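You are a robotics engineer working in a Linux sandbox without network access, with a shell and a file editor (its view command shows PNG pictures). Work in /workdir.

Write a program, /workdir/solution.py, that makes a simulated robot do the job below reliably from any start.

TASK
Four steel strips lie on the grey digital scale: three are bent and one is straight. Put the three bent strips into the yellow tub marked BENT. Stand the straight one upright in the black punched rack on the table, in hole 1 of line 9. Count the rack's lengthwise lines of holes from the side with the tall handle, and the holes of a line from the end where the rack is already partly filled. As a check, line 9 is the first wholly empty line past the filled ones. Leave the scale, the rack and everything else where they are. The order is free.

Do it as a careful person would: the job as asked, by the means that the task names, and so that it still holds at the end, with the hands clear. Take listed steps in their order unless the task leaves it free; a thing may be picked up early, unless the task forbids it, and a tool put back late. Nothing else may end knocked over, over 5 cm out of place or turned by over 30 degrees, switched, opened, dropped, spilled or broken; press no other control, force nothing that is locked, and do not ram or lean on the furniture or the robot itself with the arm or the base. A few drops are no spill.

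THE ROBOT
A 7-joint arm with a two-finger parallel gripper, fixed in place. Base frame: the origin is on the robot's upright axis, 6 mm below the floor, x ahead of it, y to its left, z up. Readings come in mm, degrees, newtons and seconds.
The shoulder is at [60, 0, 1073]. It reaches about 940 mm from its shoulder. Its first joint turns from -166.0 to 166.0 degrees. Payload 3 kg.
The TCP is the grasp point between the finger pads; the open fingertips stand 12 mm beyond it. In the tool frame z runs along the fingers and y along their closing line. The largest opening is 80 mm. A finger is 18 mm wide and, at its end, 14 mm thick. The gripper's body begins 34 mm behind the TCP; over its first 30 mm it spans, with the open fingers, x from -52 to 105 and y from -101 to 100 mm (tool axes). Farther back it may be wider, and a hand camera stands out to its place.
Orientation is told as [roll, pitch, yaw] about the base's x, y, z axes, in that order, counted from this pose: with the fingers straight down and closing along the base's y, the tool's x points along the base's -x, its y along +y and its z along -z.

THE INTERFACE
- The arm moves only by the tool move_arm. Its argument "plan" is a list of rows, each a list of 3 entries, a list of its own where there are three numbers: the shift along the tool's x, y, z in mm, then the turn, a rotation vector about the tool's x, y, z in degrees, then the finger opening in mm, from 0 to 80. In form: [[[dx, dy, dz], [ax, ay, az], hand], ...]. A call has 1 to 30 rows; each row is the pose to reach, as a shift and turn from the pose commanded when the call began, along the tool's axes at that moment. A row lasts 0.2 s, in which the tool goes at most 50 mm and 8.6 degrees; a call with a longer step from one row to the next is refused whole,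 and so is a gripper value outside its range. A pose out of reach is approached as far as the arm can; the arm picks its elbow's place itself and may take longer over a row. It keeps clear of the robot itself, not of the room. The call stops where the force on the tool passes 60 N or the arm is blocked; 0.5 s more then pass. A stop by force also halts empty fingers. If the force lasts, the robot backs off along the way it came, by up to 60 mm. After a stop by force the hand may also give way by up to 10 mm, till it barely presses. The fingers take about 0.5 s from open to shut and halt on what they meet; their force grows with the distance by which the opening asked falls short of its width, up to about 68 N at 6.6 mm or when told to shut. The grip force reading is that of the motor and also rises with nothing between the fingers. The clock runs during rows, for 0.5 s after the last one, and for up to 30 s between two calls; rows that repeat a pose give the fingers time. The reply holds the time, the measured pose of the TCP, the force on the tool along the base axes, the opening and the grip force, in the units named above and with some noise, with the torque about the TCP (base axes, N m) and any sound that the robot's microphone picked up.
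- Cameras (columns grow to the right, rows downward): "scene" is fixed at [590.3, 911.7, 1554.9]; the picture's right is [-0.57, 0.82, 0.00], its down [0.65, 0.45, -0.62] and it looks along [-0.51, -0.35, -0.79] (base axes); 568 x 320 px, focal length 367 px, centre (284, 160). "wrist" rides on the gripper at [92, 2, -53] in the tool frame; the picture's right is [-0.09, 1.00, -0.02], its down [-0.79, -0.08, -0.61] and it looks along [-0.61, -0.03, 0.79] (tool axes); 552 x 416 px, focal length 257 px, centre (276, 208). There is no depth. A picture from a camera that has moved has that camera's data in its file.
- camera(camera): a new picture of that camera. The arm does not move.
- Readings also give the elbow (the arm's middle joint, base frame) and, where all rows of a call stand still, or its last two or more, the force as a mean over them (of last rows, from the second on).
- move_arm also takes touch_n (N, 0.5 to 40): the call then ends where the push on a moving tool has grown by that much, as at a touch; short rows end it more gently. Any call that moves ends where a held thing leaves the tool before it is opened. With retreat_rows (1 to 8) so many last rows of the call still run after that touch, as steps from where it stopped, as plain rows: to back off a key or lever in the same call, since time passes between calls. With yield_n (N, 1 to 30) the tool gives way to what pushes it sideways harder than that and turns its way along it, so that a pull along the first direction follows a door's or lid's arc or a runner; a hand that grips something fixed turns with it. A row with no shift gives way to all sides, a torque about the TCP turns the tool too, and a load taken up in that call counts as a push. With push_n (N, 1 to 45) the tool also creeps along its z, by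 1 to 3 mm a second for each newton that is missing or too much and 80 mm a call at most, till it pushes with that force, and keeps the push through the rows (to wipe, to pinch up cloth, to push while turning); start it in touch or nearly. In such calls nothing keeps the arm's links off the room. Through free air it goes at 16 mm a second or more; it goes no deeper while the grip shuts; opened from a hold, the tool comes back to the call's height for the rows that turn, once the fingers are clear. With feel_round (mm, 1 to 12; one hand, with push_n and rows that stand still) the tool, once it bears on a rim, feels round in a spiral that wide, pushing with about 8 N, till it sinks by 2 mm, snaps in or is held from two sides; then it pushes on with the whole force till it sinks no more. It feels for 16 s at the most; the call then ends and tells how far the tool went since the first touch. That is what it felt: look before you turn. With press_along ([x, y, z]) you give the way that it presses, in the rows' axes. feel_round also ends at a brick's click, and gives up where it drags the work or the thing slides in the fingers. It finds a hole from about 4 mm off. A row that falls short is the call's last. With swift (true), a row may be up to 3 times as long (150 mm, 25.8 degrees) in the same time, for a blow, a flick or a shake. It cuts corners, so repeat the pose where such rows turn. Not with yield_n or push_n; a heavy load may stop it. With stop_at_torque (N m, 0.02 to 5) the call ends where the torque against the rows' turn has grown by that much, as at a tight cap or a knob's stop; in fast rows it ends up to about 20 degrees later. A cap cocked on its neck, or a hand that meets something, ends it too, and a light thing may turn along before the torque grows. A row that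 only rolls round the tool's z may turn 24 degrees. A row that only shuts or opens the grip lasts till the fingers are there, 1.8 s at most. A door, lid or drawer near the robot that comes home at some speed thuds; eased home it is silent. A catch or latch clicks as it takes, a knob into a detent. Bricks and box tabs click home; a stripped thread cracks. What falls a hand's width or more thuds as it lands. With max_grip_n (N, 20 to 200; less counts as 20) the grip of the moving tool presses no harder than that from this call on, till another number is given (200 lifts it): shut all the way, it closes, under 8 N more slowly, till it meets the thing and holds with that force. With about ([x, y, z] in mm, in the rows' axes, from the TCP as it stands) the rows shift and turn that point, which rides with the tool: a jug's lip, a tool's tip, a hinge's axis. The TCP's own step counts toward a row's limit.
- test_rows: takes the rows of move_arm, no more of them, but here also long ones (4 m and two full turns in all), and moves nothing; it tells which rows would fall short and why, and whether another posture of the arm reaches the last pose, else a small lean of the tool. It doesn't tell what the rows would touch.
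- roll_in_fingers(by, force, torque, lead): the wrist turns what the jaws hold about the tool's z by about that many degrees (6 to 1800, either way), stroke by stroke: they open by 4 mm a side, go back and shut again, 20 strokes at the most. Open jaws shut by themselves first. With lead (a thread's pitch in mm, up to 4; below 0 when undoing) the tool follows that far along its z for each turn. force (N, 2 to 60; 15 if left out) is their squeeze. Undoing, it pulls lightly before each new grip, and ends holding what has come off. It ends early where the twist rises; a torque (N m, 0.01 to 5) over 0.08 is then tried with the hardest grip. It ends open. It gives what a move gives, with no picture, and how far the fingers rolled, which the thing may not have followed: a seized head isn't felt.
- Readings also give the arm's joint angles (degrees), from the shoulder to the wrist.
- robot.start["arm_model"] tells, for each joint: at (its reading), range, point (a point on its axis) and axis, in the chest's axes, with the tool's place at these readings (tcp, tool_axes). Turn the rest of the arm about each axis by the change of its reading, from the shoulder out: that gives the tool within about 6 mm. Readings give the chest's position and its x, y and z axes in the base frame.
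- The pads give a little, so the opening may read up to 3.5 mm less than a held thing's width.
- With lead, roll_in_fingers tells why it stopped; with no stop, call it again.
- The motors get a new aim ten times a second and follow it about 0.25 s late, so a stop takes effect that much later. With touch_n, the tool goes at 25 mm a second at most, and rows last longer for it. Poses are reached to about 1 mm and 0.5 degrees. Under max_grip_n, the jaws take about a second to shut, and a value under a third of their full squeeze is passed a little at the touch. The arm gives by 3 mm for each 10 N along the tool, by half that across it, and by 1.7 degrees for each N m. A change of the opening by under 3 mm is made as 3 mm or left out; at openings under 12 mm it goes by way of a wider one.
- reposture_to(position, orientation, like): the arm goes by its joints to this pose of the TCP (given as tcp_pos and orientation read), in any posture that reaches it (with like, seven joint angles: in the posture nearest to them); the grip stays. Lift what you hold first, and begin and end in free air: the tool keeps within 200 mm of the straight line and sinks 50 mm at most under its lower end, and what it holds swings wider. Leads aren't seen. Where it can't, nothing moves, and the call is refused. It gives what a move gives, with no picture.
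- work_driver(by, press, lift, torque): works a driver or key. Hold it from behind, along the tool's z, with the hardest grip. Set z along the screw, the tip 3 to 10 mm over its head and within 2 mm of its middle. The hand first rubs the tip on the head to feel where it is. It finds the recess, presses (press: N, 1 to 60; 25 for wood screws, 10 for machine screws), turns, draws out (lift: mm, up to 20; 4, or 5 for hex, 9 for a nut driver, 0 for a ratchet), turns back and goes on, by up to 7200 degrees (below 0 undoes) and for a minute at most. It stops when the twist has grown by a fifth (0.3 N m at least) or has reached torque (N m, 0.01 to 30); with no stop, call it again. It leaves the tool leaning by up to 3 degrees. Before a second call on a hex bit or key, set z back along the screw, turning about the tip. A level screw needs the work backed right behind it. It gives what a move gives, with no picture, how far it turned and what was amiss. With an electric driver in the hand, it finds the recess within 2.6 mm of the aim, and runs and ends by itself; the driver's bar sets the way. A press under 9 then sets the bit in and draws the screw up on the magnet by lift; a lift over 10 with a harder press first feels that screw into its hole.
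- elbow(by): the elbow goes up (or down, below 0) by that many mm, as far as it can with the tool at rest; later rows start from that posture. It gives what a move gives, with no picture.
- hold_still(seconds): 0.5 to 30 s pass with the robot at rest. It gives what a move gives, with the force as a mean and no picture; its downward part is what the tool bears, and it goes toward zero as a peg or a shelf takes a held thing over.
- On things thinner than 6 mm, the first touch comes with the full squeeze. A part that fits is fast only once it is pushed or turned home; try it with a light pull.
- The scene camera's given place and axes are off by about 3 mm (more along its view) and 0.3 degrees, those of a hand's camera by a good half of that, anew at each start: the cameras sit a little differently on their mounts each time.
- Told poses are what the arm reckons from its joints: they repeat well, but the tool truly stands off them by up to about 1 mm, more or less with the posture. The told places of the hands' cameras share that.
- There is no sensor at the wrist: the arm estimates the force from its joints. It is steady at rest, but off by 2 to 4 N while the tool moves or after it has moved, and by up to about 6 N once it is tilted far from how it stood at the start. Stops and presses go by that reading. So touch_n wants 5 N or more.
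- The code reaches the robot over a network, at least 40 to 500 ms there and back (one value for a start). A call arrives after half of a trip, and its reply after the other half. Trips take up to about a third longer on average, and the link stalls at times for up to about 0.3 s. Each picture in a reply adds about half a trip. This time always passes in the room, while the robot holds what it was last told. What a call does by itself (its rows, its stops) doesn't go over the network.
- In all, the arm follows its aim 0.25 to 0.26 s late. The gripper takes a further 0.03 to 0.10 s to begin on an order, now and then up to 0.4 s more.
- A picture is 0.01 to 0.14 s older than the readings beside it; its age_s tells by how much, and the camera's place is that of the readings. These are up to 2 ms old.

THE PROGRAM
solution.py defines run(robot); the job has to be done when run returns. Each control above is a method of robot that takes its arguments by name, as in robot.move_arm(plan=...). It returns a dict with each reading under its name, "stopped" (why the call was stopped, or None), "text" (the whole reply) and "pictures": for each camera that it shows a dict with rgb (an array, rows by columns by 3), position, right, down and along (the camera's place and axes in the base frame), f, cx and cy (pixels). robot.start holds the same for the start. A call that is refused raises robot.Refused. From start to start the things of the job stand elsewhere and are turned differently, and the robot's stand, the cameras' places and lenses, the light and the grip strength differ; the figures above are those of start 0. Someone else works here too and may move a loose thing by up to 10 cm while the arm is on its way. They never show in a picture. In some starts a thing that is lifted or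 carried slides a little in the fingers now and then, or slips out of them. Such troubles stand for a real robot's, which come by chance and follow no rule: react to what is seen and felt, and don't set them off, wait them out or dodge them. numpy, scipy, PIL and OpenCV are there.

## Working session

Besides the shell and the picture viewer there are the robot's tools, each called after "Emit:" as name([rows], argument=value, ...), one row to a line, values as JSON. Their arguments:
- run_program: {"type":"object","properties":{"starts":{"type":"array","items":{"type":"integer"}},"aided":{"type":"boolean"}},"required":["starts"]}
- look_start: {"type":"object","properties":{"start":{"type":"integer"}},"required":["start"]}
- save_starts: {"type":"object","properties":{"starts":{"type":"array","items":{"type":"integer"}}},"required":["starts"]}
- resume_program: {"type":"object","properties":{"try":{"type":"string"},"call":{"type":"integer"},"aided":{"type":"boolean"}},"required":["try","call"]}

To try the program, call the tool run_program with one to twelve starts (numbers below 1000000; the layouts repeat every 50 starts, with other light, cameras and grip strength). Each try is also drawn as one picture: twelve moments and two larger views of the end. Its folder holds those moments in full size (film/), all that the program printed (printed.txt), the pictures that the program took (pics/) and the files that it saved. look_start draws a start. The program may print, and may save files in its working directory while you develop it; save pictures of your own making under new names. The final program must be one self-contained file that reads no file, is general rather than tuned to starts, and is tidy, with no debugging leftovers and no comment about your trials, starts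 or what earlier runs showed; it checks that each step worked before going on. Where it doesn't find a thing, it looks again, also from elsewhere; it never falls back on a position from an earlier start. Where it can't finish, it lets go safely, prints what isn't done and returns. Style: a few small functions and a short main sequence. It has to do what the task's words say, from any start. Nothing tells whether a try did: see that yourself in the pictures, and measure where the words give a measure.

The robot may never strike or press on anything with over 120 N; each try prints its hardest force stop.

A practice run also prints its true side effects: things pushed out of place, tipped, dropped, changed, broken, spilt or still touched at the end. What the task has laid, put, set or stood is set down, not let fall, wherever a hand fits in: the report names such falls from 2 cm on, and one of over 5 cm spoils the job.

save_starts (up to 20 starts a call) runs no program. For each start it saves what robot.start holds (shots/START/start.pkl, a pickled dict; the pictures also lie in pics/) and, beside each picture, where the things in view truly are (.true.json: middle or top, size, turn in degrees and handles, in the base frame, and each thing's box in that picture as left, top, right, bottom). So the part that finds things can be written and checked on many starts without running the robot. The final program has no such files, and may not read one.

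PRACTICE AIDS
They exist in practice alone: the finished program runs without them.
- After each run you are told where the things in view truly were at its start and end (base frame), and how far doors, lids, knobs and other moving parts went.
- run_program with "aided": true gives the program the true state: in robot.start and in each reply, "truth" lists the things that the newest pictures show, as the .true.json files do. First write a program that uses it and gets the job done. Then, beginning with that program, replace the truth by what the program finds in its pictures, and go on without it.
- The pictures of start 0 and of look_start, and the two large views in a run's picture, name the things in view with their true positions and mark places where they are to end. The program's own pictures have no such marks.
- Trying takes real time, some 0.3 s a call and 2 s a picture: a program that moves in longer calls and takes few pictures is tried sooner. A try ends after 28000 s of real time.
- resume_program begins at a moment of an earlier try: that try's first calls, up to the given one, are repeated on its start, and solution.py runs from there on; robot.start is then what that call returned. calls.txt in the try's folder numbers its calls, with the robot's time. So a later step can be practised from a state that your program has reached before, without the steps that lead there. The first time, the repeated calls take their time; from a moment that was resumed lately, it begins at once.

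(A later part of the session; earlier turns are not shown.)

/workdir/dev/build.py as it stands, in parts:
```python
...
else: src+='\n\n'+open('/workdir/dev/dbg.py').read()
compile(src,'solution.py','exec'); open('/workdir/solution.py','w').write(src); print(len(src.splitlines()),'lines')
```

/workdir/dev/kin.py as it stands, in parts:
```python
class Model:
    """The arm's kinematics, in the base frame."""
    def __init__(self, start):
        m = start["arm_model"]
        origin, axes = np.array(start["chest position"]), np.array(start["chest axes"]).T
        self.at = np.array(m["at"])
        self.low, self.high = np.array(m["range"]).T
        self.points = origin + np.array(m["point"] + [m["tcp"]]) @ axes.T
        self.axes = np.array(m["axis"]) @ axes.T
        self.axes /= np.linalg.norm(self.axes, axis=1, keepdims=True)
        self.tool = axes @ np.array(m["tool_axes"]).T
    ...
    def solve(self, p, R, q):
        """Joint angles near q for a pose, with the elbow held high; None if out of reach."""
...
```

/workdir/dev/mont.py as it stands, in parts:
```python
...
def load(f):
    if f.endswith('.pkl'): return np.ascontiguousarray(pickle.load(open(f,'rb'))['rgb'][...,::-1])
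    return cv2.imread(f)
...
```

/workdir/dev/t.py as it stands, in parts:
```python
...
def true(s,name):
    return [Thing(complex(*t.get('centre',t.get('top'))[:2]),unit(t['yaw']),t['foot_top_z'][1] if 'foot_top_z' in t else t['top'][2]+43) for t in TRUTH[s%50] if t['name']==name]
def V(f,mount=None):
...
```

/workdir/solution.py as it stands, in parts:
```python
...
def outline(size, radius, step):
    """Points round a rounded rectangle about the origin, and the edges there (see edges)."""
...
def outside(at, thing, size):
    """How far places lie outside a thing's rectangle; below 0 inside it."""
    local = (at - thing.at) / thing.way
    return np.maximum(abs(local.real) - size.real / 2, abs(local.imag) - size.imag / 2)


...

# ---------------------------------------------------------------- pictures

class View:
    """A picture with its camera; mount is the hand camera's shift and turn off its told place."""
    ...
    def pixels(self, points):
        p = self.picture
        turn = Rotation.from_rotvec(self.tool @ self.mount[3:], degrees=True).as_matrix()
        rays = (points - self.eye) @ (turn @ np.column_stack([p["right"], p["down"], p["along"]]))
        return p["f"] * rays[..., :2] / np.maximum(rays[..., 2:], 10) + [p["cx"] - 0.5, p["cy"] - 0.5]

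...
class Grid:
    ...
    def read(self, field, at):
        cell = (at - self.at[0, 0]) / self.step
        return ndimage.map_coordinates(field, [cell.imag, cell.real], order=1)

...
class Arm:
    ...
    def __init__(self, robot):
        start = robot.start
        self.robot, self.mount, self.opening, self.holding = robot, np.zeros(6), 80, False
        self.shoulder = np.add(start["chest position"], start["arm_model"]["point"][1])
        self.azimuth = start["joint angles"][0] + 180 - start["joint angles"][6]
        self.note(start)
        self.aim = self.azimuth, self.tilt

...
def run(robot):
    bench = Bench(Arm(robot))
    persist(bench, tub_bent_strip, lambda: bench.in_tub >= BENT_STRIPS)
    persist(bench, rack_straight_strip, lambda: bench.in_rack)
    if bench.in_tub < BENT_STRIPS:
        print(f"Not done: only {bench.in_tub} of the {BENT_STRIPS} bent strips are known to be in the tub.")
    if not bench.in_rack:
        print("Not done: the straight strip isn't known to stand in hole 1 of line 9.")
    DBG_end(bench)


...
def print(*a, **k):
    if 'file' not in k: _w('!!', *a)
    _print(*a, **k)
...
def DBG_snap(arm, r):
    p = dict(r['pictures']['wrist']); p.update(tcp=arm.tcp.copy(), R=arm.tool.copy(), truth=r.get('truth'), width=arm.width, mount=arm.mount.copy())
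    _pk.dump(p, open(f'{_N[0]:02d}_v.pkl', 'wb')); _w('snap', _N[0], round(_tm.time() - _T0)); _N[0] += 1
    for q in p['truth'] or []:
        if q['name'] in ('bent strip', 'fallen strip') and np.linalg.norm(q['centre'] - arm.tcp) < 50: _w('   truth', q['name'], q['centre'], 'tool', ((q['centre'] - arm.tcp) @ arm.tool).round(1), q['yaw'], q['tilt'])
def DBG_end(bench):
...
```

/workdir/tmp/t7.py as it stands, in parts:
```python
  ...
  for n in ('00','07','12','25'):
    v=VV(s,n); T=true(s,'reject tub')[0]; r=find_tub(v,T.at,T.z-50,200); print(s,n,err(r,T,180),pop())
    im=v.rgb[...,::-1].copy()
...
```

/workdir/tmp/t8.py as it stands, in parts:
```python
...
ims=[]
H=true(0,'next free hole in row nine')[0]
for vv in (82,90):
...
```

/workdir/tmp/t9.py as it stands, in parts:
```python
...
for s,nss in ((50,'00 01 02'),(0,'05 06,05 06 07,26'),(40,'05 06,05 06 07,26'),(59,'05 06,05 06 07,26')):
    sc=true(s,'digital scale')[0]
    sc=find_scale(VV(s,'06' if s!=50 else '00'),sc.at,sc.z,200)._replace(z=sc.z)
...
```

```bash
cd /workdir && cat > dev/mock.py <<'EOF'
import sys, os, json, pickle, importlib.util, numpy as np, cv2
from scipy.spatial.transform import Rotation as Rot
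start=int(sys.argv[1]); EV=sys.argv[2:]; d=f'/workdir/tmp/mock{start}'; os.makedirs(d,exist_ok=True); os.chdir(d); os.system('rm -f *.pkl')
sp=importlib.util.spec_from_file_location('s','/workdir/solution.py'); S=importlib.util.module_from_spec(sp); sp.loader.exec_module(S)
exec(open('/workdir/dev/kin.py').read())
unit,xyz,level,angle,Thing=S.unit,S.xyz,S.level,S.angle,S.Thing
class Robot:
    class Refused(Exception): pass
    def __init__(s):
        s.start=pickle.load(open(f'/workdir/shots/{start}/start.pkl','rb')); T=json.load(open(f'/workdir/shots/{start%50}/pics/000_scene.true.json'))['things']
        g=lambda n:[t for t in T if t['name']==n]
        th=lambda t:Thing(complex(*t['centre'][:2]),unit(t['yaw']),t['foot_top_z'][1])
        s.scale=th(g('digital scale')[0]); s.scale=s.scale._replace(way=-s.scale.way); s.tub=th(g('reject tub')[0]); s.table=s.scale.z-18
        h=g('next free hole in row nine'); s.H=Thing(complex(*h[0]['top'][:2]),unit(h[0]['yaw']),s.table+50) if h else Thing(s.scale.at+185*s.scale.way,s.scale.way,s.table+50)
        s.strips=[]
        for b in g('bent strip')+g('fallen strip'):
            c=complex(*b['centre'][:2]); w=unit(b['yaw']); half=np.degrees(np.arcsin((b['size'][1]-5)/32)); k=c-(b['size'][1]/2-2.5)*1j*w
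            s.strips.append(xyz(np.array([k+32*w*unit(half),k,k-32*w*unit(-half)]),s.scale.z+1))
        s.p=np.array(s.start['tcp_pos']); s.R=np.diag([-1.,1,-1]); s.w=80; s.held=None; s.t=0; s.rows=0; s.n=0
        c=s.start['pictures']['wrist']; s.cam={k:(c[k]-(s.p if k=='position' else 0))@s.R for k in('position','right','down','along')}
        s.M=Model(s.start); s.q=np.array(s.start['joint angles'])
    def reply(s,stopped=None):
        return dict(tcp_pos=s.p.round(1).tolist(),orientation=Rot.from_matrix(s.R*[-1,1,-1]).as_euler('xyz',degrees=True).round(1).tolist(),gripper_width=s.w,stopped=stopped,wrist_force=[0,0,0],clock=round(s.t,1),**{'joint angles':s.q.tolist()})
    def ground(s,at):
        l=(at-s.H.at)/s.H.way
        if abs(l)<2: return s.H.z-43
        if l.real>-20 and -68<l.imag<92: return s.H.z
        return s.scale.z if S.outside(at,s.scale,170+220j)<0 else s.table+4*(S.outside(at,s.tub,150+105j)<0)
    def drop(s):
        P=s.strips[s.held]; s.held=None; c=level(P[1]); z=s.ground(c)
        if abs(c-s.H.at)<3: P[:,2]+=z-P[:,2].min()
        elif np.ptp(P[:,2])>30: P[:]=xyz(c+np.array([-32,0,32])*s.H.way*1j,z+1)
        else: P[:,2]=z+1
    def move_arm(s,plan,touch_n=None):
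        assert len(plan)<=30; json.dumps(plan); p0,R0=s.p.copy(),s.R.copy(); stop=None
        for sh,tu,hand in plan:
            p=p0+R0@sh; R=R0@Rot.from_rotvec(tu,degrees=True).as_matrix(); s.t+=.2
            if np.linalg.norm(p-s.p)>50 or np.degrees(Rot.from_matrix(R.T@s.R).magnitude())>8.6: raise s.Refused('step')
            pts=[p+R@[x,y,12] for x in(-9,9) for y in(-s.w/2-5,s.w/2+5)]+([] if s.held is None else list(p+s.local@R.T))
            pen=max(s.ground(level(x))-x[2] for x in pts)
            if pen>0.2:
                if not touch_n: print('COLLISION',pen,p)
                p[2]+=pen; stop='touch'
            s.p,s.R=p,R; q=s.M.solve(p,R,s.q)
            if q is None: print('UNREACHABLE',p,s.q.round())
            else: s.q=q
            if s.held is not None:
                s.strips[s.held]=p+s.local@R.T; s.rows+=1
                if hand>0: s.drop(); s.w=hand
                elif f'slip{s.n}' in EV and S.outside(level(s.strips[s.held][1]),s.scale,170+220j)>8: s.drop(); s.w=0; stop='the held thing left the tool'
            elif hand==0 and s.w>0:
                for k,P in enumerate(s.strips):
                    l=(np.r_[np.linspace(P[0],P[1],30),np.linspace(P[1],P[2],30)]-p)@R; m=(abs(l[:,0])<9)&(abs(l[:,1])<s.w/2)&(abs(l[:,2])<12.5)
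                    if m.any(): s.held=k; s.local=(P-p)@R-[0,l[m,1].mean(),0]; s.n+=1; s.local[:,1]*=k<3
                s.w=0 if s.held is None else 3.7
            else: s.w=hand
            if stop: break
        if 'tub' in EV and s.n==2: EV.remove('tub'); s.tub=s.tub._replace(at=s.tub.at+80j*s.scale.way)
        if 'rack' in EV and s.n==4: EV.remove('rack'); s.H=s.H._replace(at=s.H.at+50j*s.H.way)
        if 'scale' in EV and s.n==1 and s.held is None:
            EV.remove('scale'); dd=-50*s.scale.way
            for P in s.strips: P+=xyz(dd,0)*(P[1,2]>s.scale.z)
            s.scale=s.scale._replace(at=s.scale.at+dd)
        s.t+=.8; return s.reply(stop)
    def camera(s,camera):
        pic=dict(s.start['pictures']['wrist']); pic.update({k:s.R@v+(s.p if k=='position' else 0) for k,v in s.cam.items()})
        v=S.View(pic); im=np.full((416,552,3),(190,180,175),np.uint8)
        def poly(P,c):
            if ((P-pic['position'])@pic['along']).min()>12: cv2.fillConvexPoly(im,cv2.convexHull(np.int32(v.pixels(P)*16)),c,cv2.LINE_AA,4)
        rect=lambda t,at,size,r,z:xyz(t.at+t.way*(at+S.outline(size,r,3)[0]),z)
        def strips(lo,hi):
            for P in s.strips:
                if lo<=P[:,2].max()<hi:
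                    for a,b in((P[0],P[1]),(P[1],P[2])):
                        Q=np.r_[[a+xyz(2*unit(x),0) for x in range(0,360,45)],[b+xyz(2*unit(x),0) for x in range(0,360,45)]]
                        if abs(level(a)-s.H.at)<4: Q[:,2]=np.maximum(Q[:,2],s.H.z)
                        poly(Q,(85,80,75))
        poly(np.r_[rect(s.tub,0,155+110j,16,s.tub.z),rect(s.tub,0,136+92j,12,s.table)],(150,115,40)); strips(0,s.scale.z)
        poly(rect(s.scale,0,168+218j,18,s.scale.z),(125,122,122)); poly(rect(s.scale,86j,60+24j,1,s.scale.z),(160,170,150))
        poly(rect(s.H,100+12j,240+160j,2,s.H.z),(50,50,58)); ring=3.6*unit(np.arange(0,360,20))
        for l in range(1,16):
            for n in range(15):
                if l>8 or l==1 or (l*7+n*3)%4==0: poly(xyz(s.H.at+s.H.way*((n+(l-9)%2/2)*12.8+9.7j*(9-l))+ring,s.H.z),(15,15,15))
        strips(s.scale.z,9999)
        pic['rgb']=np.uint8(np.clip(cv2.GaussianBlur(im,(0,0),.6)+np.random.randn(416,552,3)*1.5,0,255)); return dict(s.reply(),pictures={'wrist':pic})
r=Robot(); S.run(r)
print(start,'t',round(r.t),'tub',[bool(S.outside(level(P[1]),r.tub,130+85j)<0) for P in r.strips],'hole',abs(level(r.strips[3][1])-r.H.at).round(1))
EOF
python3 dev/mock.py 0 2>&1 | tail -20; cut -c1-200 tmp/mock0/log.txt | head -150
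```

```text
UNREACHABLE [242.31920502 613.48467793 877.97755553] [ 76.  26.  -4. 122. 161.  35.  13.]
UNREACHABLE [242.31920502 613.48467793 877.97755553] [ 76.  26.  -4. 122. 161.  35.  13.]
UNREACHABLE [264.40090745 622.24682533 879.16627006] [ 76.  26.  -4. 122. 161.  35.  13.]
UNREACHABLE [286.48260989 631.00897273 880.3549846 ] [ 76.  26.  -4. 122. 161.  35.  13.]
UNREACHABLE [308.56431232 639.77112013 881.54369914] [ 76.  26.  -4. 122. 161.  35.  13.]
UNREACHABLE [298.26630837 647.412921   896.77034053] [ 70.  34.  -3. 107. 161.  32.  15.]
UNREACHABLE [270.2929185  630.37908705 900.4262058 ] [ 70.  34.  -3. 107. 161.  32.  15.]
UNREACHABLE [242.31952863 613.3452531  904.08207108] [ 70.  34.  -3. 107. 161.  32.  15.]
UNREACHABLE [242.31952863 613.3452531  904.08207108] [ 70.  34.  -3. 107. 161.  32.  15.]
end 3 True (389.2+731.2j) 805.8 touch 0.01|touch 0.0|touch 0.0|touch 0.05|depth 0.0 0.0 41.72 19
0 t 182 tub [True, True, True, False] hole 0.2
   scale 0.76 0.21 0.2
go [235.7, 616.1, 1025.7, 223.5, 16.0] 9  err [0.0, 0.0, -0.0] F [0, 0, 0] w 80.0 q [71, 27, 0, 85, 7, 82, 26] t 2.8 
snap 0 1
   scale 0.9 0.11 0.26
   scale at 242.07 612.76 47.97 774.66
go [342.0, 709.1, 962.5, 216.7, -4.0] 5  err [0.0, -0.1, 0.0] F [0, 0, 0] w 80.0 q [69, 44, -1, 70, -2, 63, 33] t 4.8 
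snap 1 2
   rack 148.0 70.0 26.46 23.72 0.19 0.3 0.3 0.2
   adjust 0.03 -0.03 -0.0 -0.0 0.0 -0.0 0.0 0.0 -0.0 -0.0 0.0
   rack at 389.15 731.1 42.96 805.84
go [379.9, 720.9, 904.2, 174.5, -16.0] 6  err [-0.0, 0.0, 0.0] F [0, 0, 0] w 80.0 q [69, 54, -1, 62, -17, 61, 83] t 7.0 
snap 2 2
   rack 148.0 70.0 27.14 23.89 0.19 0.3 0.3 0.2
   adjust 0.01 -0.04 0.09 0.16 0.03 -0.02 -0.04 0.0 -0.01 0.01 0.03
   rack at 388.89 731.21 42.97 806.18
go [398.0, 709.0, 906.7, 254.5, -8.0] 11  err [0.1, -0.0, 0.0] F [0, 0, 0] w 80.0 q [64, 50, 1, 69, 1, 53, -11] t 10.2 
snap 3 2
   rack 137.0 70.0 27.13 23.95 0.2 0.3 0.3 0.2
   adjust -0.01 -0.01 0.06 0.06 0.08 -0.01 -0.03 0.0 -0.03 -0.01 -0.04
   rack at 388.96 731.06 42.99 805.98
go [368.1, 709.0, 903.4, 334.5, 12.0] 11  err [-0.1, 0.1, -0.0] F [0, 0, 0] w 80.0 q [69, 54, 0, 60, -13, 67, -80] t 13.4 
snap 4 3
   rack 122.0 70.0 25.9 22.25 0.19 0.3 0.3 0.2
   adjust -0.02 -0.0 0.06 0.03 0.07 0.0 -0.02 0.01 -0.01 -0.02 -0.02
   rack at 389.02 730.99 42.99 805.99
go [107.7, 705.8, 1003.1, 235.0, 12.0] 14  err [0.0, 0.0, 0.0] F [0, 0, 0] w 80.0 q [85, 40, 0, 68, 6, 83, 28] t 17.2 
snap 5 3
   tub 1.0 1.0 -1.0
   tub at 51.0 776.8 135.91 805.99
go [260.9, 615.8, 928.4, 180.4, 16.0] 8  err [-0.0, -0.1, -0.0] F [0, 0, 0] w 80.0 q [69, 29, -1, 98, 17, 60, 58] t 19.8 
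snap 6 3
go [253.8, 627.9, 928.4, 223.4, 16.0] 6  err [0.0, -0.1, 0.1] F [0, 0, 0] w 80.0 q [70, 36, 0, 86, 7, 73, 24] t 22.0 
snap 7 3
go [239.7, 631.7, 928.4, 268.4, 16.0] 6  err [0.0, -0.0, -0.0] F [0, 0, 0] w 80.0 q [75, 37, 0, 84, -4, 75, -12] t 24.2 
snap 8 3
   scale 0.89 0.11 0.23
   strips B0.89@327+612j B0.90@172+599j B0.89@285+553j S0.86@229+665j
   grasp 5.08 0.0 171.89 600.13 -2.01 0.0 20.0
go [171.9, 600.1, 853.0, 358.0, 0.0] 13  err [0.0, 0.1, 0.0] F [0, 0, 0] w 20.0 q [79, 28, 1, 114, -1, 38, -98] t 27.8 
snap 9 7
   hover 0.9 0.35
go [171.9, 600.1, 794.0, 358.0, 0.0] 4  err [0.0, -0.0, 0.0] F [0, 0, 0] w 20.0 q [79, 35, 0, 113, 0, 32, -98] t 29.6 
go [171.9, 600.1, 764.0, 358.0, 0.0] 21 T err [0.0, -0.0, 22.0] F [0, 0, 0] w 20.0 q [79, 36, 0, 113, 0, 31, -98] t 31.6 touch
   touch 0.01
   grip 0.0 3.7 171.9 600.1 786.0
go [171.9, 600.1, 830.0, 358.0, -0.0] 3  err [0.0, 0.0, 0.0] F [0, 0, 0] w 3.7 q [79, 31, 0, 114, 0, 35, -99] t 34.6 
go [189.2, 658.7, 830.0, 319.5, 0.0] 6  err [0.0, -0.0, 0.0] F [0, 0, 0] w 3.7 q [80, 39, -1, 98, 1, 42, -61] t 36.8 
go [51.0, 776.8, 822.0, 319.5, 0.0] 8  err [-0.1, -0.1, 0.0] F [0, 0, 0] w 3.7 q [91, 61, 0, 60, 0, 59, -49] t 39.4 
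snap 10 7
   tub 0.69 0.99 -1.0
go [33.9, 793.5, 822.0, 406.0, 0.0] 12  err [-0.0, -0.0, 0.0] F [0, 0, 0] w 3.7 q [92, 68, 1, 48, -1, 65, -134] t 42.8 
go [33.9, 793.5, 779.0, 406.0, 0.0] 11 T err [-0.0, -0.0, 0.0] F [0, 0, 0] w 3.7 q [92, 73, 0, 44, 0, 63, -134] t 46.0 
   grip 14.0 14.0 33.9 793.5 779.0
go [33.9, 793.5, 871.0, 406.0, 0.0] 5  err [0.0, 0.0, 0.0] F [0, 0, 0] w 14.0 q [92, 63, 0, 49, 0, 68, -134] t 49.4 
snap 11 8
   tub 0.83 0.98 -1.0
go [200.3, 665.0, 913.1, 245.0, 11.7] 22  err [-0.0, 0.0, -0.0] F [0, 0, 0] w 80.0 q [78, 39, 0, 82, 3, 70, 11] t 54.8 
go [260.8, 618.2, 928.4, 186.4, 16.0] 8  err [-0.0, -0.0, 0.1] F [0, 0, 0] w 80.0 q [69, 31, 0, 96, 16, 62, 53] t 57.4 
snap 12 8
go [251.9, 629.8, 928.4, 231.4, 16.0] 7  err [0.0, -0.0, -0.0] F [0, 0, 0] w 80.0 q [71, 37, 0, 84, 5, 74, 18] t 59.8 
snap 13 8
go [237.4, 631.7, 928.4, 276.4, 16.0] 7  err [-0.1, -0.1, 0.1] F [0, 0, 0] w 80.0 q [75, 36, 0, 85, -6, 74, -18] t 62.2 
snap 14 8
   scale 0.89 0.09 0.25
   strips B0.89@327+612j S0.86@229+665j B0.88@285+553j
   grasp 6.21 0.0 327.78 612.16 -54.82 0.0 20.0
go [327.8, 612.2, 853.0, 305.2, 0.0] 5  err [0.0, -0.1, -0.1] F [0, 0, 0] w 20.0 q [66, 36, 1, 99, -1, 44, -58] t 64.2 
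snap 15 11
   hover 0.9 0.4
go [327.8, 612.2, 794.0, 305.2, 0.0] 4  err [0.0, -0.1, 0.0] F [0, 0, 0] w 20.0 q [66, 43, 0, 98, 0, 39, -59] t 66.0 
go [327.8, 612.2, 764.0, 305.2, 0.0] 21 T err [-0.1, -0.1, 22.0] F [0, 0, 0] w 20.0 q [66, 44, 0, 98, 0, 38, -59] t 68.0 touch
   touch 0.0
   grip 0.0 3.7 327.7 612.1 786.0
go [327.7, 612.1, 830.0, 305.2, -0.0] 3  err [0.1, 0.0, 0.0] F [0, 0, 0] w 3.7 q [66, 39, 0, 99, 0, 42, -59] t 71.0 
go [189.0, 658.9, 830.0, 319.4, 0.0] 6  err [-0.0, 0.1, 0.0] F [0, 0, 0] w 3.7 q [78, 39, 1, 98, -1, 42, -60] t 73.2 
go [51.2, 777.2, 822.0, 319.4, 0.0] 8  err [-0.1, -0.0, 0.0] F [0, 0, 0] w 3.7 q [90, 61, 0, 59, 0, 60, -49] t 75.8 
snap 16 11
   tub 0.69 0.98 -1.0
go [51.2, 776.9, 822.0, 226.0, 0.0] 13  err [0.0, 0.0, 0.0] F [0, 0, 0] w 3.7 q [91, 61, -1, 59, 1, 59, 44] t 79.4 
go [51.2, 776.9, 779.0, 226.0, 0.0] 11 T err [-0.1, -0.1, 0.0] F [0, 0, 0] w 3.7 q [91, 66, 0, 57, 0, 57, 45] t 82.6 
   grip 14.0 14.0 51.1 776.8 779.0
go [51.1, 776.8, 871.0, 225.9, -0.0] 5  err [0.1, 0.1, 0.0] F [0, 0, 0] w 14.0 q [91, 57, 0, 60, 0, 63, 45] t 86.0 
snap 17 12
   tub 0.83 0.96 -1.0
go [259.7, 620.8, 928.4, 194.5, 16.0] 8  err [0.1, 0.2, 0.1] F [0, 0, 0] w 80.0 q [69, 32, 0, 93, 15, 65, 47] t 88.6 
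snap 18 12
go [249.2, 631.1, 928.4, 239.5, 16.0] 6  err [0.1, 0.0, -0.0] F [0, 0, 0] w 80.0 q [72, 37, 0, 83, 3, 75, 12] t 90.8 
snap 19 12
go [234.6, 630.9, 928.4, 284.5, 16.0] 6  err [-0.0, -0.1, -0.0] F [0, 0, 0] w 80.0 q [76, 35, 0, 87, -8, 72, -24] t 93.0 
snap 20 12
   scale 0.88 0.09 0.23
   strips S0.87@229+665j B0.88@285+553j
   grasp 5.73 0.0 284.42 553.72 15.26 0.0 20.0
go [284.4, 553.7, 853.0, 375.3, 0.0] 13  err [-0.0, -0.0, 0.1] F [0, 0, 0] w 20.0 q [67, 26, 1, 117, -1, 37, -127] t 96.6 
snap 21 15
   hover 0.85 0.22
go [284.4, 553.7, 794.0, 375.3, 0.0] 4  err [-0.0, -0.0, 0.0] F [0, 0, 0] w 20.0 q [68, 34, 0, 116, 0, 31, -127] t 98.4 
go [284.4, 553.7, 764.0, 375.3, 0.0] 21 T err [-0.0, -0.0, 22.0] F [0, 0, 0] w 20.0 q [68, 35, 0, 116, 0, 30, -127] t 100.4 touch
   touch 0.0
   grip 0.0 3.7 284.4 553.7 786.0
go [284.4, 553.7, 830.0, 375.3, 0.0] 3  err [0.0, 0.1, 0.0] F [0, 0, 0] w 3.7 q [68, 29, 0, 117, 0, 34, -127] t 103.4 
go [188.8, 658.8, 830.0, 319.5, 0.0] 8  err [0.1, 0.1, 0.0] F [0, 0, 0] w 3.7 q [80, 39, -1, 98, 1, 42, -61] t 106.0 
go [50.8, 776.7, 822.0, 319.5, 0.0] 8  err [0.1, 0.1, -0.1] F [0, 0, 0] w 3.7 q [91, 61, 0, 59, 0, 59, -49] t 108.6 
snap 22 15
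   tub 0.69 0.96 -1.0
go [68.4, 760.2, 822.0, 226.0, 0.0] 13  err [-0.0, 0.0, 0.1] F [0, 0, 0] w 3.7 q [90, 57, -1, 68, 1, 56, 43] t 112.2 
go [68.4, 760.2, 779.0, 226.0, 0.0] 11 T err [0.1, 0.0, 0.0] F [0, 0, 0] w 3.7 q [89, 61, 0, 66, 0, 53, 43] t 115.4 
   grip 14.0 14.0 68.5 760.2 779.0
go [68.5, 760.2, 871.0, 226.0, -0.0] 5  err [0.0, 0.0, 0.0] F [0, 0, 0] w 14.0 q [89, 52, 0, 69, 0, 59, 43] t 118.8 
snap 23 15
   tub 0.83 0.95 -1.0
go [260.9, 616.4, 928.4, 180.5, 16.0] 8  err [-0.0, -0.0, -0.0] F [0, 0, 0] w 80.0 q [69, 29, -1, 98, 17, 60, 58] t 121.4 
snap 24 16
go [253.7, 628.5, 928.4, 223.5, 16.0] 6  err [-0.0, 0.0, 0.1] F [0, 0, 0] w 80.0 q [70, 36, 0, 86, 7, 73, 24] t 123.6 
snap 25 16
go [239.6, 632.3, 928.4, 268.5, 16.0] 6  err [-0.0, -0.0, -0.0] F [0, 0, 0] w 80.0 q [75, 37, 0, 84, -4, 75, -12] t 125.8 
snap 26 16
   scale 0.89 0.07 0.23
   strips S0.87@229+665j
   grasp 7.5 0.0 253.02 647.64 -36.07 -20.0 20.0
go [249.5, 650.2, 855.4, 323.9, -20.0] 9  err [-0.0, -0.0, -0.1] F [0, 0, 0] w 20.0 q [70, 36, 1, 101, 30, 41, -95] t 128.6 
snap 27 19
   hover 0.86 0.27
go [249.5, 650.2, 796.4, 323.9, -20.0] 4  err [-0.0, -0.1, 0.0] F [0, 0, 0] w 20.0 q [71, 43, 1, 99, 32, 36, -99] t 130.4 
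go [249.5, 650.2, 784.9, 323.9, -20.0] 8 T err [-0.0, -0.0, 3.5] F [0, 0, 0] w 20.0 q [71, 44, 0, 99, 33, 36, -100] t 132.4 touch
   touch 0.05
   grip 0.0 3.7 249.5 650.2 788.4
go [249.5, 650.2, 834.0, 323.9, -20.0] 3  err [0.0, 0.0, 0.0] F [0, 0, 0] w 3.7 q [72, 39, -1, 100, 32, 39, -97] t 135.4 
go [242.3, 613.4, 844.0, 173.4, 0.0] 21  err [0.0, -0.0, 0.0] F [0, 0, 0] w 3.7 q [74, 33, -1, 107, 1, 40, 80] t 140.6 
go [242.3, 613.4, 878.0, 77.9, 70.0] 16  err [0.0, 0.1, 0.0] F [0, 0, 0] w 3.7 q [76, 26, -4, 122, 161, 35, 13] t 144.8 
go [352.7, 657.3, 884.0, 77.9, 70.0] 5  err [0.0, -0.0, -0.1] F [0, 0, 0] w 3.7 q [67, 35, -2, 106, 157, 33, 16] t 146.8 
snap 28 19
   rack 148.0 70.0 26.48 24.71 0.19 0.3 0.3 0.2
   adjust -0.02 -0.0 0.06 0.01 0.07 -0.0 -0.02 0.0 0.01 0.0 -0.01
   rack at 389.01 731.02 43.0 805.99
go [386.2, 717.9, 877.6, 77.9, 70.0] 3  err [0.0, -0.0, -0.0] F [0, 0, 0] w 3.7 q [66, 46, -1, 88, 152, 26, 22] t 148.4 
snap 29 19
   adjust -0.0 0.06 0.08 -0.1 -0.02 -0.02 -0.01 -0.01 0.11 -0.1 -0.2
   rack at 389.18 731.18 43.01 805.77 49.0 5.86 -0.0 12.13
go [386.4, 718.1, 873.4, 77.9, 70.0] 1  err [-0.1, 0.0, -0.0] F [0, 0, 0] w 3.7 q [66, 47, -1, 87, 152, 26, 21] t 149.6 
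go [386.4, 718.1, 855.4, 77.9, 70.0] 12 T err [0.0, 0.0, -0.0] F [0, 0, 0] w 3.7 q [65, 49, 0, 87, 153, 27, 20] t 153.0 
go [386.4, 718.1, 818.4, 77.9, 70.0] 19 T err [-0.1, -0.1, 3.3] F [0, 0, 0] w 3.7 q [63, 53, 2, 85, 154, 29, 17] t 157.4 touch
   depth 0.0 0.0 41.72
   grip 14.0 14.0 386.3 718.0 821.7
go [382.1, 698.4, 829.7, 77.9, 70.0] 3  err [0.1, 0.1, 0.0] F [0, 0, 0] w 14.0 q [63, 49, 2, 91, 155, 31, 16] t 160.4 
go [382.2, 698.5, 885.8, 77.9, 70.0] 3  err [0.0, 0.0, 0.0] F [0, 0, 0] w 14.0 q [65, 42, 0, 93, 152, 28, 20] t 162.0 
go [242.3, 613.4, 904.0, 77.9, 70.0] 5  err [0.0, -0.1, 0.1] F [0, 0, 0] w 14.0 q [70, 34, -3, 107, 161, 32, 15] t 164.0 
go [242.3, 613.4, 904.0, 173.4, 0.0] 16  err [0.0, 0.1, 0.0] F [0, 0, 0] w 14.0 q [74, 27, -1, 107, 0, 46, 80] t 168.2 
go [368.1, 709.0, 903.4, 334.5, 12.0] 22  err [0.0, -0.0, -0.1] F [0, 0, 0] w 80.0 q [69, 54, 1, 60, -13, 67, -80] t 173.6 
snap 30 19
```

```bash
cd /workdir && ls && ls src dev runs && wc -l src/* && cat src/a_head.py src/b_pics.py src/c_find.py
```

```text
dev
pics
runs
shots
solution.py
src
start0
tmp
dev:
base.py
build.py
dbg.py
e1.py
e2.py
kin.py
lat0.py
mock.py
mont.py
sub.py
t.py
vis.py

runs:
005_start50
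006_start50
007_start0
007_start40
007_start59

src:
a_head.py
b_pics.py
c_find.py
d_rack.py
e_strips.py
f_arm.py
g_bench.py
h_plan.py
i_job.py
   96 src/a_head.py
   81 src/b_pics.py
   60 src/c_find.py
  107 src/d_rack.py
   89 src/e_strips.py
  115 src/f_arm.py
  151 src/g_bench.py
   59 src/h_plan.py
  213 src/i_job.py
  971 total
"""Sort the steel strips on the scale: the bent ones into the tub, the straight one into the rack.

Lengths are in mm and angles in degrees. Places and directions in the level plane are complex
numbers x + iy of the base frame, so that a product with a unit number is a turn.
"""
from collections import namedtuple
from itertools import product

import cv2
import numpy as np
from scipy import ndimage, optimize
from scipy.spatial.transform import Rotation

TABLE_HEIGHT = 750                      # of an ordinary table; only aims the first looks
SCALE_SIZE, SCALE_HEIGHT = 168 + 218j, 18
DISPLAY_AT, DISPLAY_SIZE, BUTTON_AT = 86j, 60 + 24j, -54.5 + 86j
NAME_AT, NAME_SIZE = -90j, 46 + 14j
TUB_SIZE, TUB_BASE, TUB_HEIGHT, TUB_FLOOR = 155 + 110j, 136 + 92j, 50, 4
RACK_HEIGHT, HOLE_DEPTH, HOLE_RADIUS = 50, 43, 3.9
RACK_PARTS = ((282 + 12j, 606 + 162j, 0), (150 + 42j, 310 + 66j, 22), (283 + 90j, 440 + 12j, 200))
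HOLE_PITCH, LINE_PITCH, LINES, GOAL_LINE = 12.8, 9.7, 15, 9
LEG = 32                                # a strip is two legs, in line or at an angle
FINGERTIP, FINGER_HALF, FINGER_THICK = 12, 9, 14
END_TILT = -20                          # of the hand as it takes the straight strip by an end
END_SPARE, FREE_LENGTH = 2, 59          # of that strip: behind the fingers, and from the grip to its tip
BENT_STRIPS = 3
CLEAR = 0.33                            # the score from which on a strip is plainly one
FEELS = ((0, 0), (-3, 0), (3, 0), (0, 1.8), (0, -1.8), (-6, 0), (-3, 1.8), (-3, -1.8), (6, 0), (-9, 0))
STRIP_SHOWS = 1.5                       # height of a lying strip's outline over what it lies on

Thing = namedtuple("Thing", "at way z")             # middle, direction of its x, height of its top
Rack = namedtuple("Rack", "at along across z")      # goal hole, steps to next hole and line before, top
Strip = namedtuple("Strip", "at legs z score")      # knee, directions of the legs, what it lies on
Grasp = namedtuple("Grasp", "at azimuth tilt opening")      # at: under the fingertips' lowest edge


class Trouble(Exception):
    """A step didn't work."""


# ---------------------------------------------------------------- plane geometry

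def unit(degrees):
    return np.exp(1j * np.radians(degrees))


def angle(way):
    return np.degrees(np.angle(way))


def xyz(at, z):
    return np.stack(np.broadcast_arrays(np.real(at), np.imag(at), z), -1).astype(float)


def level(point):
    return point[..., 0] + 1j * point[..., 1]


def outline(size, radius, step):
    """Points round a rounded rectangle about the origin, and the edges there (see edges)."""
    corners = [complex(sx * (size.real / 2 - radius), sy * (size.imag / 2 - radius))
               for sx, sy in ((1, 1), (-1, 1), (-1, -1), (1, -1))]
    path = np.concatenate([c + radius * unit(90 * k + np.linspace(0, 90, 10))
                           for k, c in enumerate(corners)] + [[corners[0] + radius]])
    length = np.r_[0, np.cumsum(abs(np.diff(path)))]
    points = np.interp(np.linspace(0, length[-1], round(length[-1] / step), endpoint=False), length, path)
    return points, -unit(2 * angle(np.roll(points, -1) - np.roll(points, 1)))


def outside(at, thing, size):
    """How far places lie outside a thing's rectangle; below 0 inside it."""
    local = (at - thing.at) / thing.way
    return np.maximum(abs(local.real) - size.real / 2, abs(local.imag) - size.imag / 2)


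def distance(places, others):
    """From each place to the nearest of the others."""
    return abs(np.asarray(places)[..., None] - others).min(-1, initial=np.inf)


def spine(strip):
    return np.concatenate([strip.at + leg * np.linspace(0, LEG, 17) for leg in strip.legs])


def is_bent(strip):
    return abs(angle(-strip.legs[0] / strip.legs[1])) > 12


def climb(score, steps):
    """The change of a few numbers, of about these steps, at which score is highest."""
    simplex = np.vstack([np.zeros(len(steps)), np.diag(steps)])
    best = optimize.minimize(lambda x: -score(x), simplex[0], method="Nelder-Mead",
                             options=dict(initial_simplex=simplex, xatol=0.03, fatol=1e-3))
    return best.x, -best.fun


# ---------------------------------------------------------------- pictures

class View:
    """A picture with its camera; mount is the hand camera's shift and turn off its told place."""

    def __init__(self, picture, tool=np.eye(3), mount=np.zeros(6)):
        self.picture, self.tool, self.mount = picture, tool, mount
        self.rgb = np.ascontiguousarray(picture["rgb"], np.uint8)
        self.clear = np.ones(self.rgb.shape[:2], np.uint8)

    @property
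    def eye(self):
        return self.picture["position"] + self.tool @ self.mount[:3]

    def pixels(self, points):
        p = self.picture
        turn = Rotation.from_rotvec(self.tool @ self.mount[3:], degrees=True).as_matrix()
        rays = (points - self.eye) @ (turn @ np.column_stack([p["right"], p["down"], p["along"]]))
        return p["f"] * rays[..., :2] / np.maximum(rays[..., 2:], 10) + [p["cx"] - 0.5, p["cy"] - 0.5]

    def shows(self, points):
        return ndimage.map_coordinates(self.clear, self.pixels(points).T[::-1], order=0) > 0

    def silhouette(self, points):
        hull = cv2.convexHull(np.round(self.pixels(points) * 8).astype(np.int32))
        return cv2.fillConvexPoly(np.zeros_like(self.clear), hull, 1, shift=3)

    def hide_fingers(self, tcp, opening):
        for side in (-1, 1):
            corners = [(x, side * (opening / 2 + y), z) for x in (-13, 13)
                       for y, z in ((-3, 13), (17, 13), (-3, -10), (5, -45), (32, -20), (32, -45))]
            self.clear[self.silhouette(tcp + np.array(corners) @ self.tool.T) > 0] = 0

    def rescale(self, at, z, size):
        """Place and height of a thing that seems size times too large when taken to be at z."""
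        return level(self.eye) + (at - level(self.eye)) / size, self.eye[2] + (z - self.eye[2]) / size


class Grid:
    """A level square of cells onto which pictures are laid flat."""

    def __init__(self, middle, z, half, step):
        ticks = np.arange(-half, half, step)
        self.at, self.z, self.step = middle + ticks + 1j * ticks[:, None], z, step

    def lay(self, view):
        """The picture on the cells, and which cells it shows."""
        pixels = view.pixels(xyz(self.at, self.z)).astype(np.float32)
        seen = cv2.erode(cv2.remap(view.clear, pixels, None, cv2.INTER_NEAREST), np.ones((5, 5)))
        return cv2.remap(view.rgb, pixels, None, cv2.INTER_CUBIC, borderMode=cv2.BORDER_REPLICATE), seen

    def read(self, field, at):
        cell = (at - self.at[0, 0]) / self.step
        return ndimage.map_coordinates(field, [cell.imag, cell.real], order=1)

    def fit(self, field, points, values):
        """How well a field bears out a figure, given as the values expected at its points."""
        return np.mean((self.read(field, points) * np.conj(values)).real)

    def sweep(self, field, points, values):
        """The same as fit, with the figure's origin on each cell in turn."""
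        cells = points / self.step
        reach = int(max(abs(cells.real).max(), abs(cells.imag).max())) + 1
        ticks = np.arange(-reach, reach + 1)[:, None]
        rows, columns = (np.maximum(0, 1 - abs(ticks - part)) for part in (cells.imag, cells.real))
        kernel = (rows * values) @ columns.T / len(points)
        return sum(cv2.filter2D(np.float32(part(field)), -1, np.float32(part(kernel)), borderType=cv2.BORDER_CONSTANT)
                   for part in (np.real, np.imag) if part(kernel).any())


def shade(image):
    return np.log(np.float32(image) + 20)


def edges(image, faint):
    """For each cell a number up to 1 in size: the square of the normal of the edge there."""
    down, across = np.gradient(cv2.GaussianBlur(image, (0, 0), 0.7), axis=(0, 1))
    slope = np.atleast_3d(across + 1j * down)
    return np.mean(slope ** 2, -1) / (np.mean(abs(slope) ** 2, -1) + faint ** 2)


# ---------------------------------------------------------------- finding the scale and the tub

def find_scale(view, near, z, reach):
    """The scale, known by its outline, its display and its plain top; None if it isn't seen."""
    grid = Grid(near, z, reach, 2.5)
    image, seen = grid.lay(view)
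    field = edges(shade(image), 0.02) * seen
    (rim, rim_edges), (display, display_edges) = outline(SCALE_SIZE, 18, 2), outline(DISPLAY_SIZE, 1, 1)
    points, values = np.r_[rim, display + DISPLAY_AT], np.r_[rim_edges, display_edges]
    rough = cv2.blur(abs(field), (45, 45))
    ways = unit(np.arange(0, 360, 4))
    scores = np.array([grid.sweep(field, points * way, values * way ** 2) - 0.5 * rough for way in ways])
    k, row, column = np.unravel_index(scores.argmax(), scores.shape)

    def pose(x):
        return grid.at[row, column] + complex(x[0], x[1]), ways[k] * unit(x[2]), 1 + x[3] / 100

    def score(x):
        at, way, size = pose(x)
        return grid.fit(field, at + points * way * size, values * way ** 2) - (x[3] / 25) ** 2

    best, value = climb(score, [2, 2, 2, 2])
    at, way, size = pose(best)
    at, z = view.rescale(at, z, size)
    DBG('scale', value, rough[row, column], np.max(scores.max(0) * (abs(grid.at - grid.at[row, column]) > 60)))
    return Thing(at, way, z) if value - 0.5 * rough[row, column] > 0.35 else None


def yellow(view):
    """From -1 to 1 for each pixel, with the colour cast taken out by the brightest ones."""
    rgb = cv2.GaussianBlur(np.float32(view.rgb), (0, 0), 1) + 3
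    light = rgb[(rgb.max(-1) < 250) & (view.clear > 0)]
    light = light[light.min(-1) >= np.percentile(light.min(-1), 85)]
    red, green, blue = np.moveaxis(np.log(rgb / np.median(light, 0)), -1, 0)
    return np.clip(np.minimum(green - blue - 0.22, 0.8 * (green - blue) - abs(red - green)) * 10, -1, 1) * view.clear


def find_tub(view, near, table, reach):
    """The tub, by the yellow patch that its shape covers; None if it isn't seen."""
    colour = np.float32(yellow(view))
    grid = Grid(near, table + TUB_HEIGHT / 2, reach, 5)
    flat = cv2.remap(colour, view.pixels(xyz(grid.at, grid.z)).astype(np.float32), None, cv2.INTER_LINEAR)
    first = grid.at.flat[cv2.GaussianBlur(np.maximum(flat, 0), (0, 0), 7).argmax()]
    rim, base = outline(TUB_SIZE, 16, 6)[0], outline(TUB_BASE, 12, 6)[0]

    def cover(x, way):
        at, way = first + complex(x[0], x[1]), way * unit(x[2])
        return view.silhouette(np.r_[xyz(at + rim * way, table + TUB_HEIGHT), xyz(at + base * way, table)])

    fits = [(*climb(lambda x: np.sum(colour * cover(x, way)) / 1000, [15, 15, 15]), way)
            for way in unit([0, 45, 90, 135])]
    best, _, way = max(fits, key=lambda fit: fit[1])
    tub = Thing(first + complex(best[0], best[1]), way * unit(best[2]), table + TUB_HEIGHT)
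    inside = cover(best, way) * view.clear
    around = (cv2.dilate(inside, np.ones((25, 25))) - cv2.dilate(inside, np.ones((7, 7)))) * view.clear
    shown = view.shows(xyz(tub.at + rim * tub.way, tub.z)).mean()
    DBG('tub', shown, np.sum(colour * inside) / (inside.sum() + 1), np.sum(colour * around) / (around.sum() + 1))
    return tub if shown > 0.55 and colour[inside > 0].mean() > 0.4 and colour[around > 0].mean() < -0.2 else None
```

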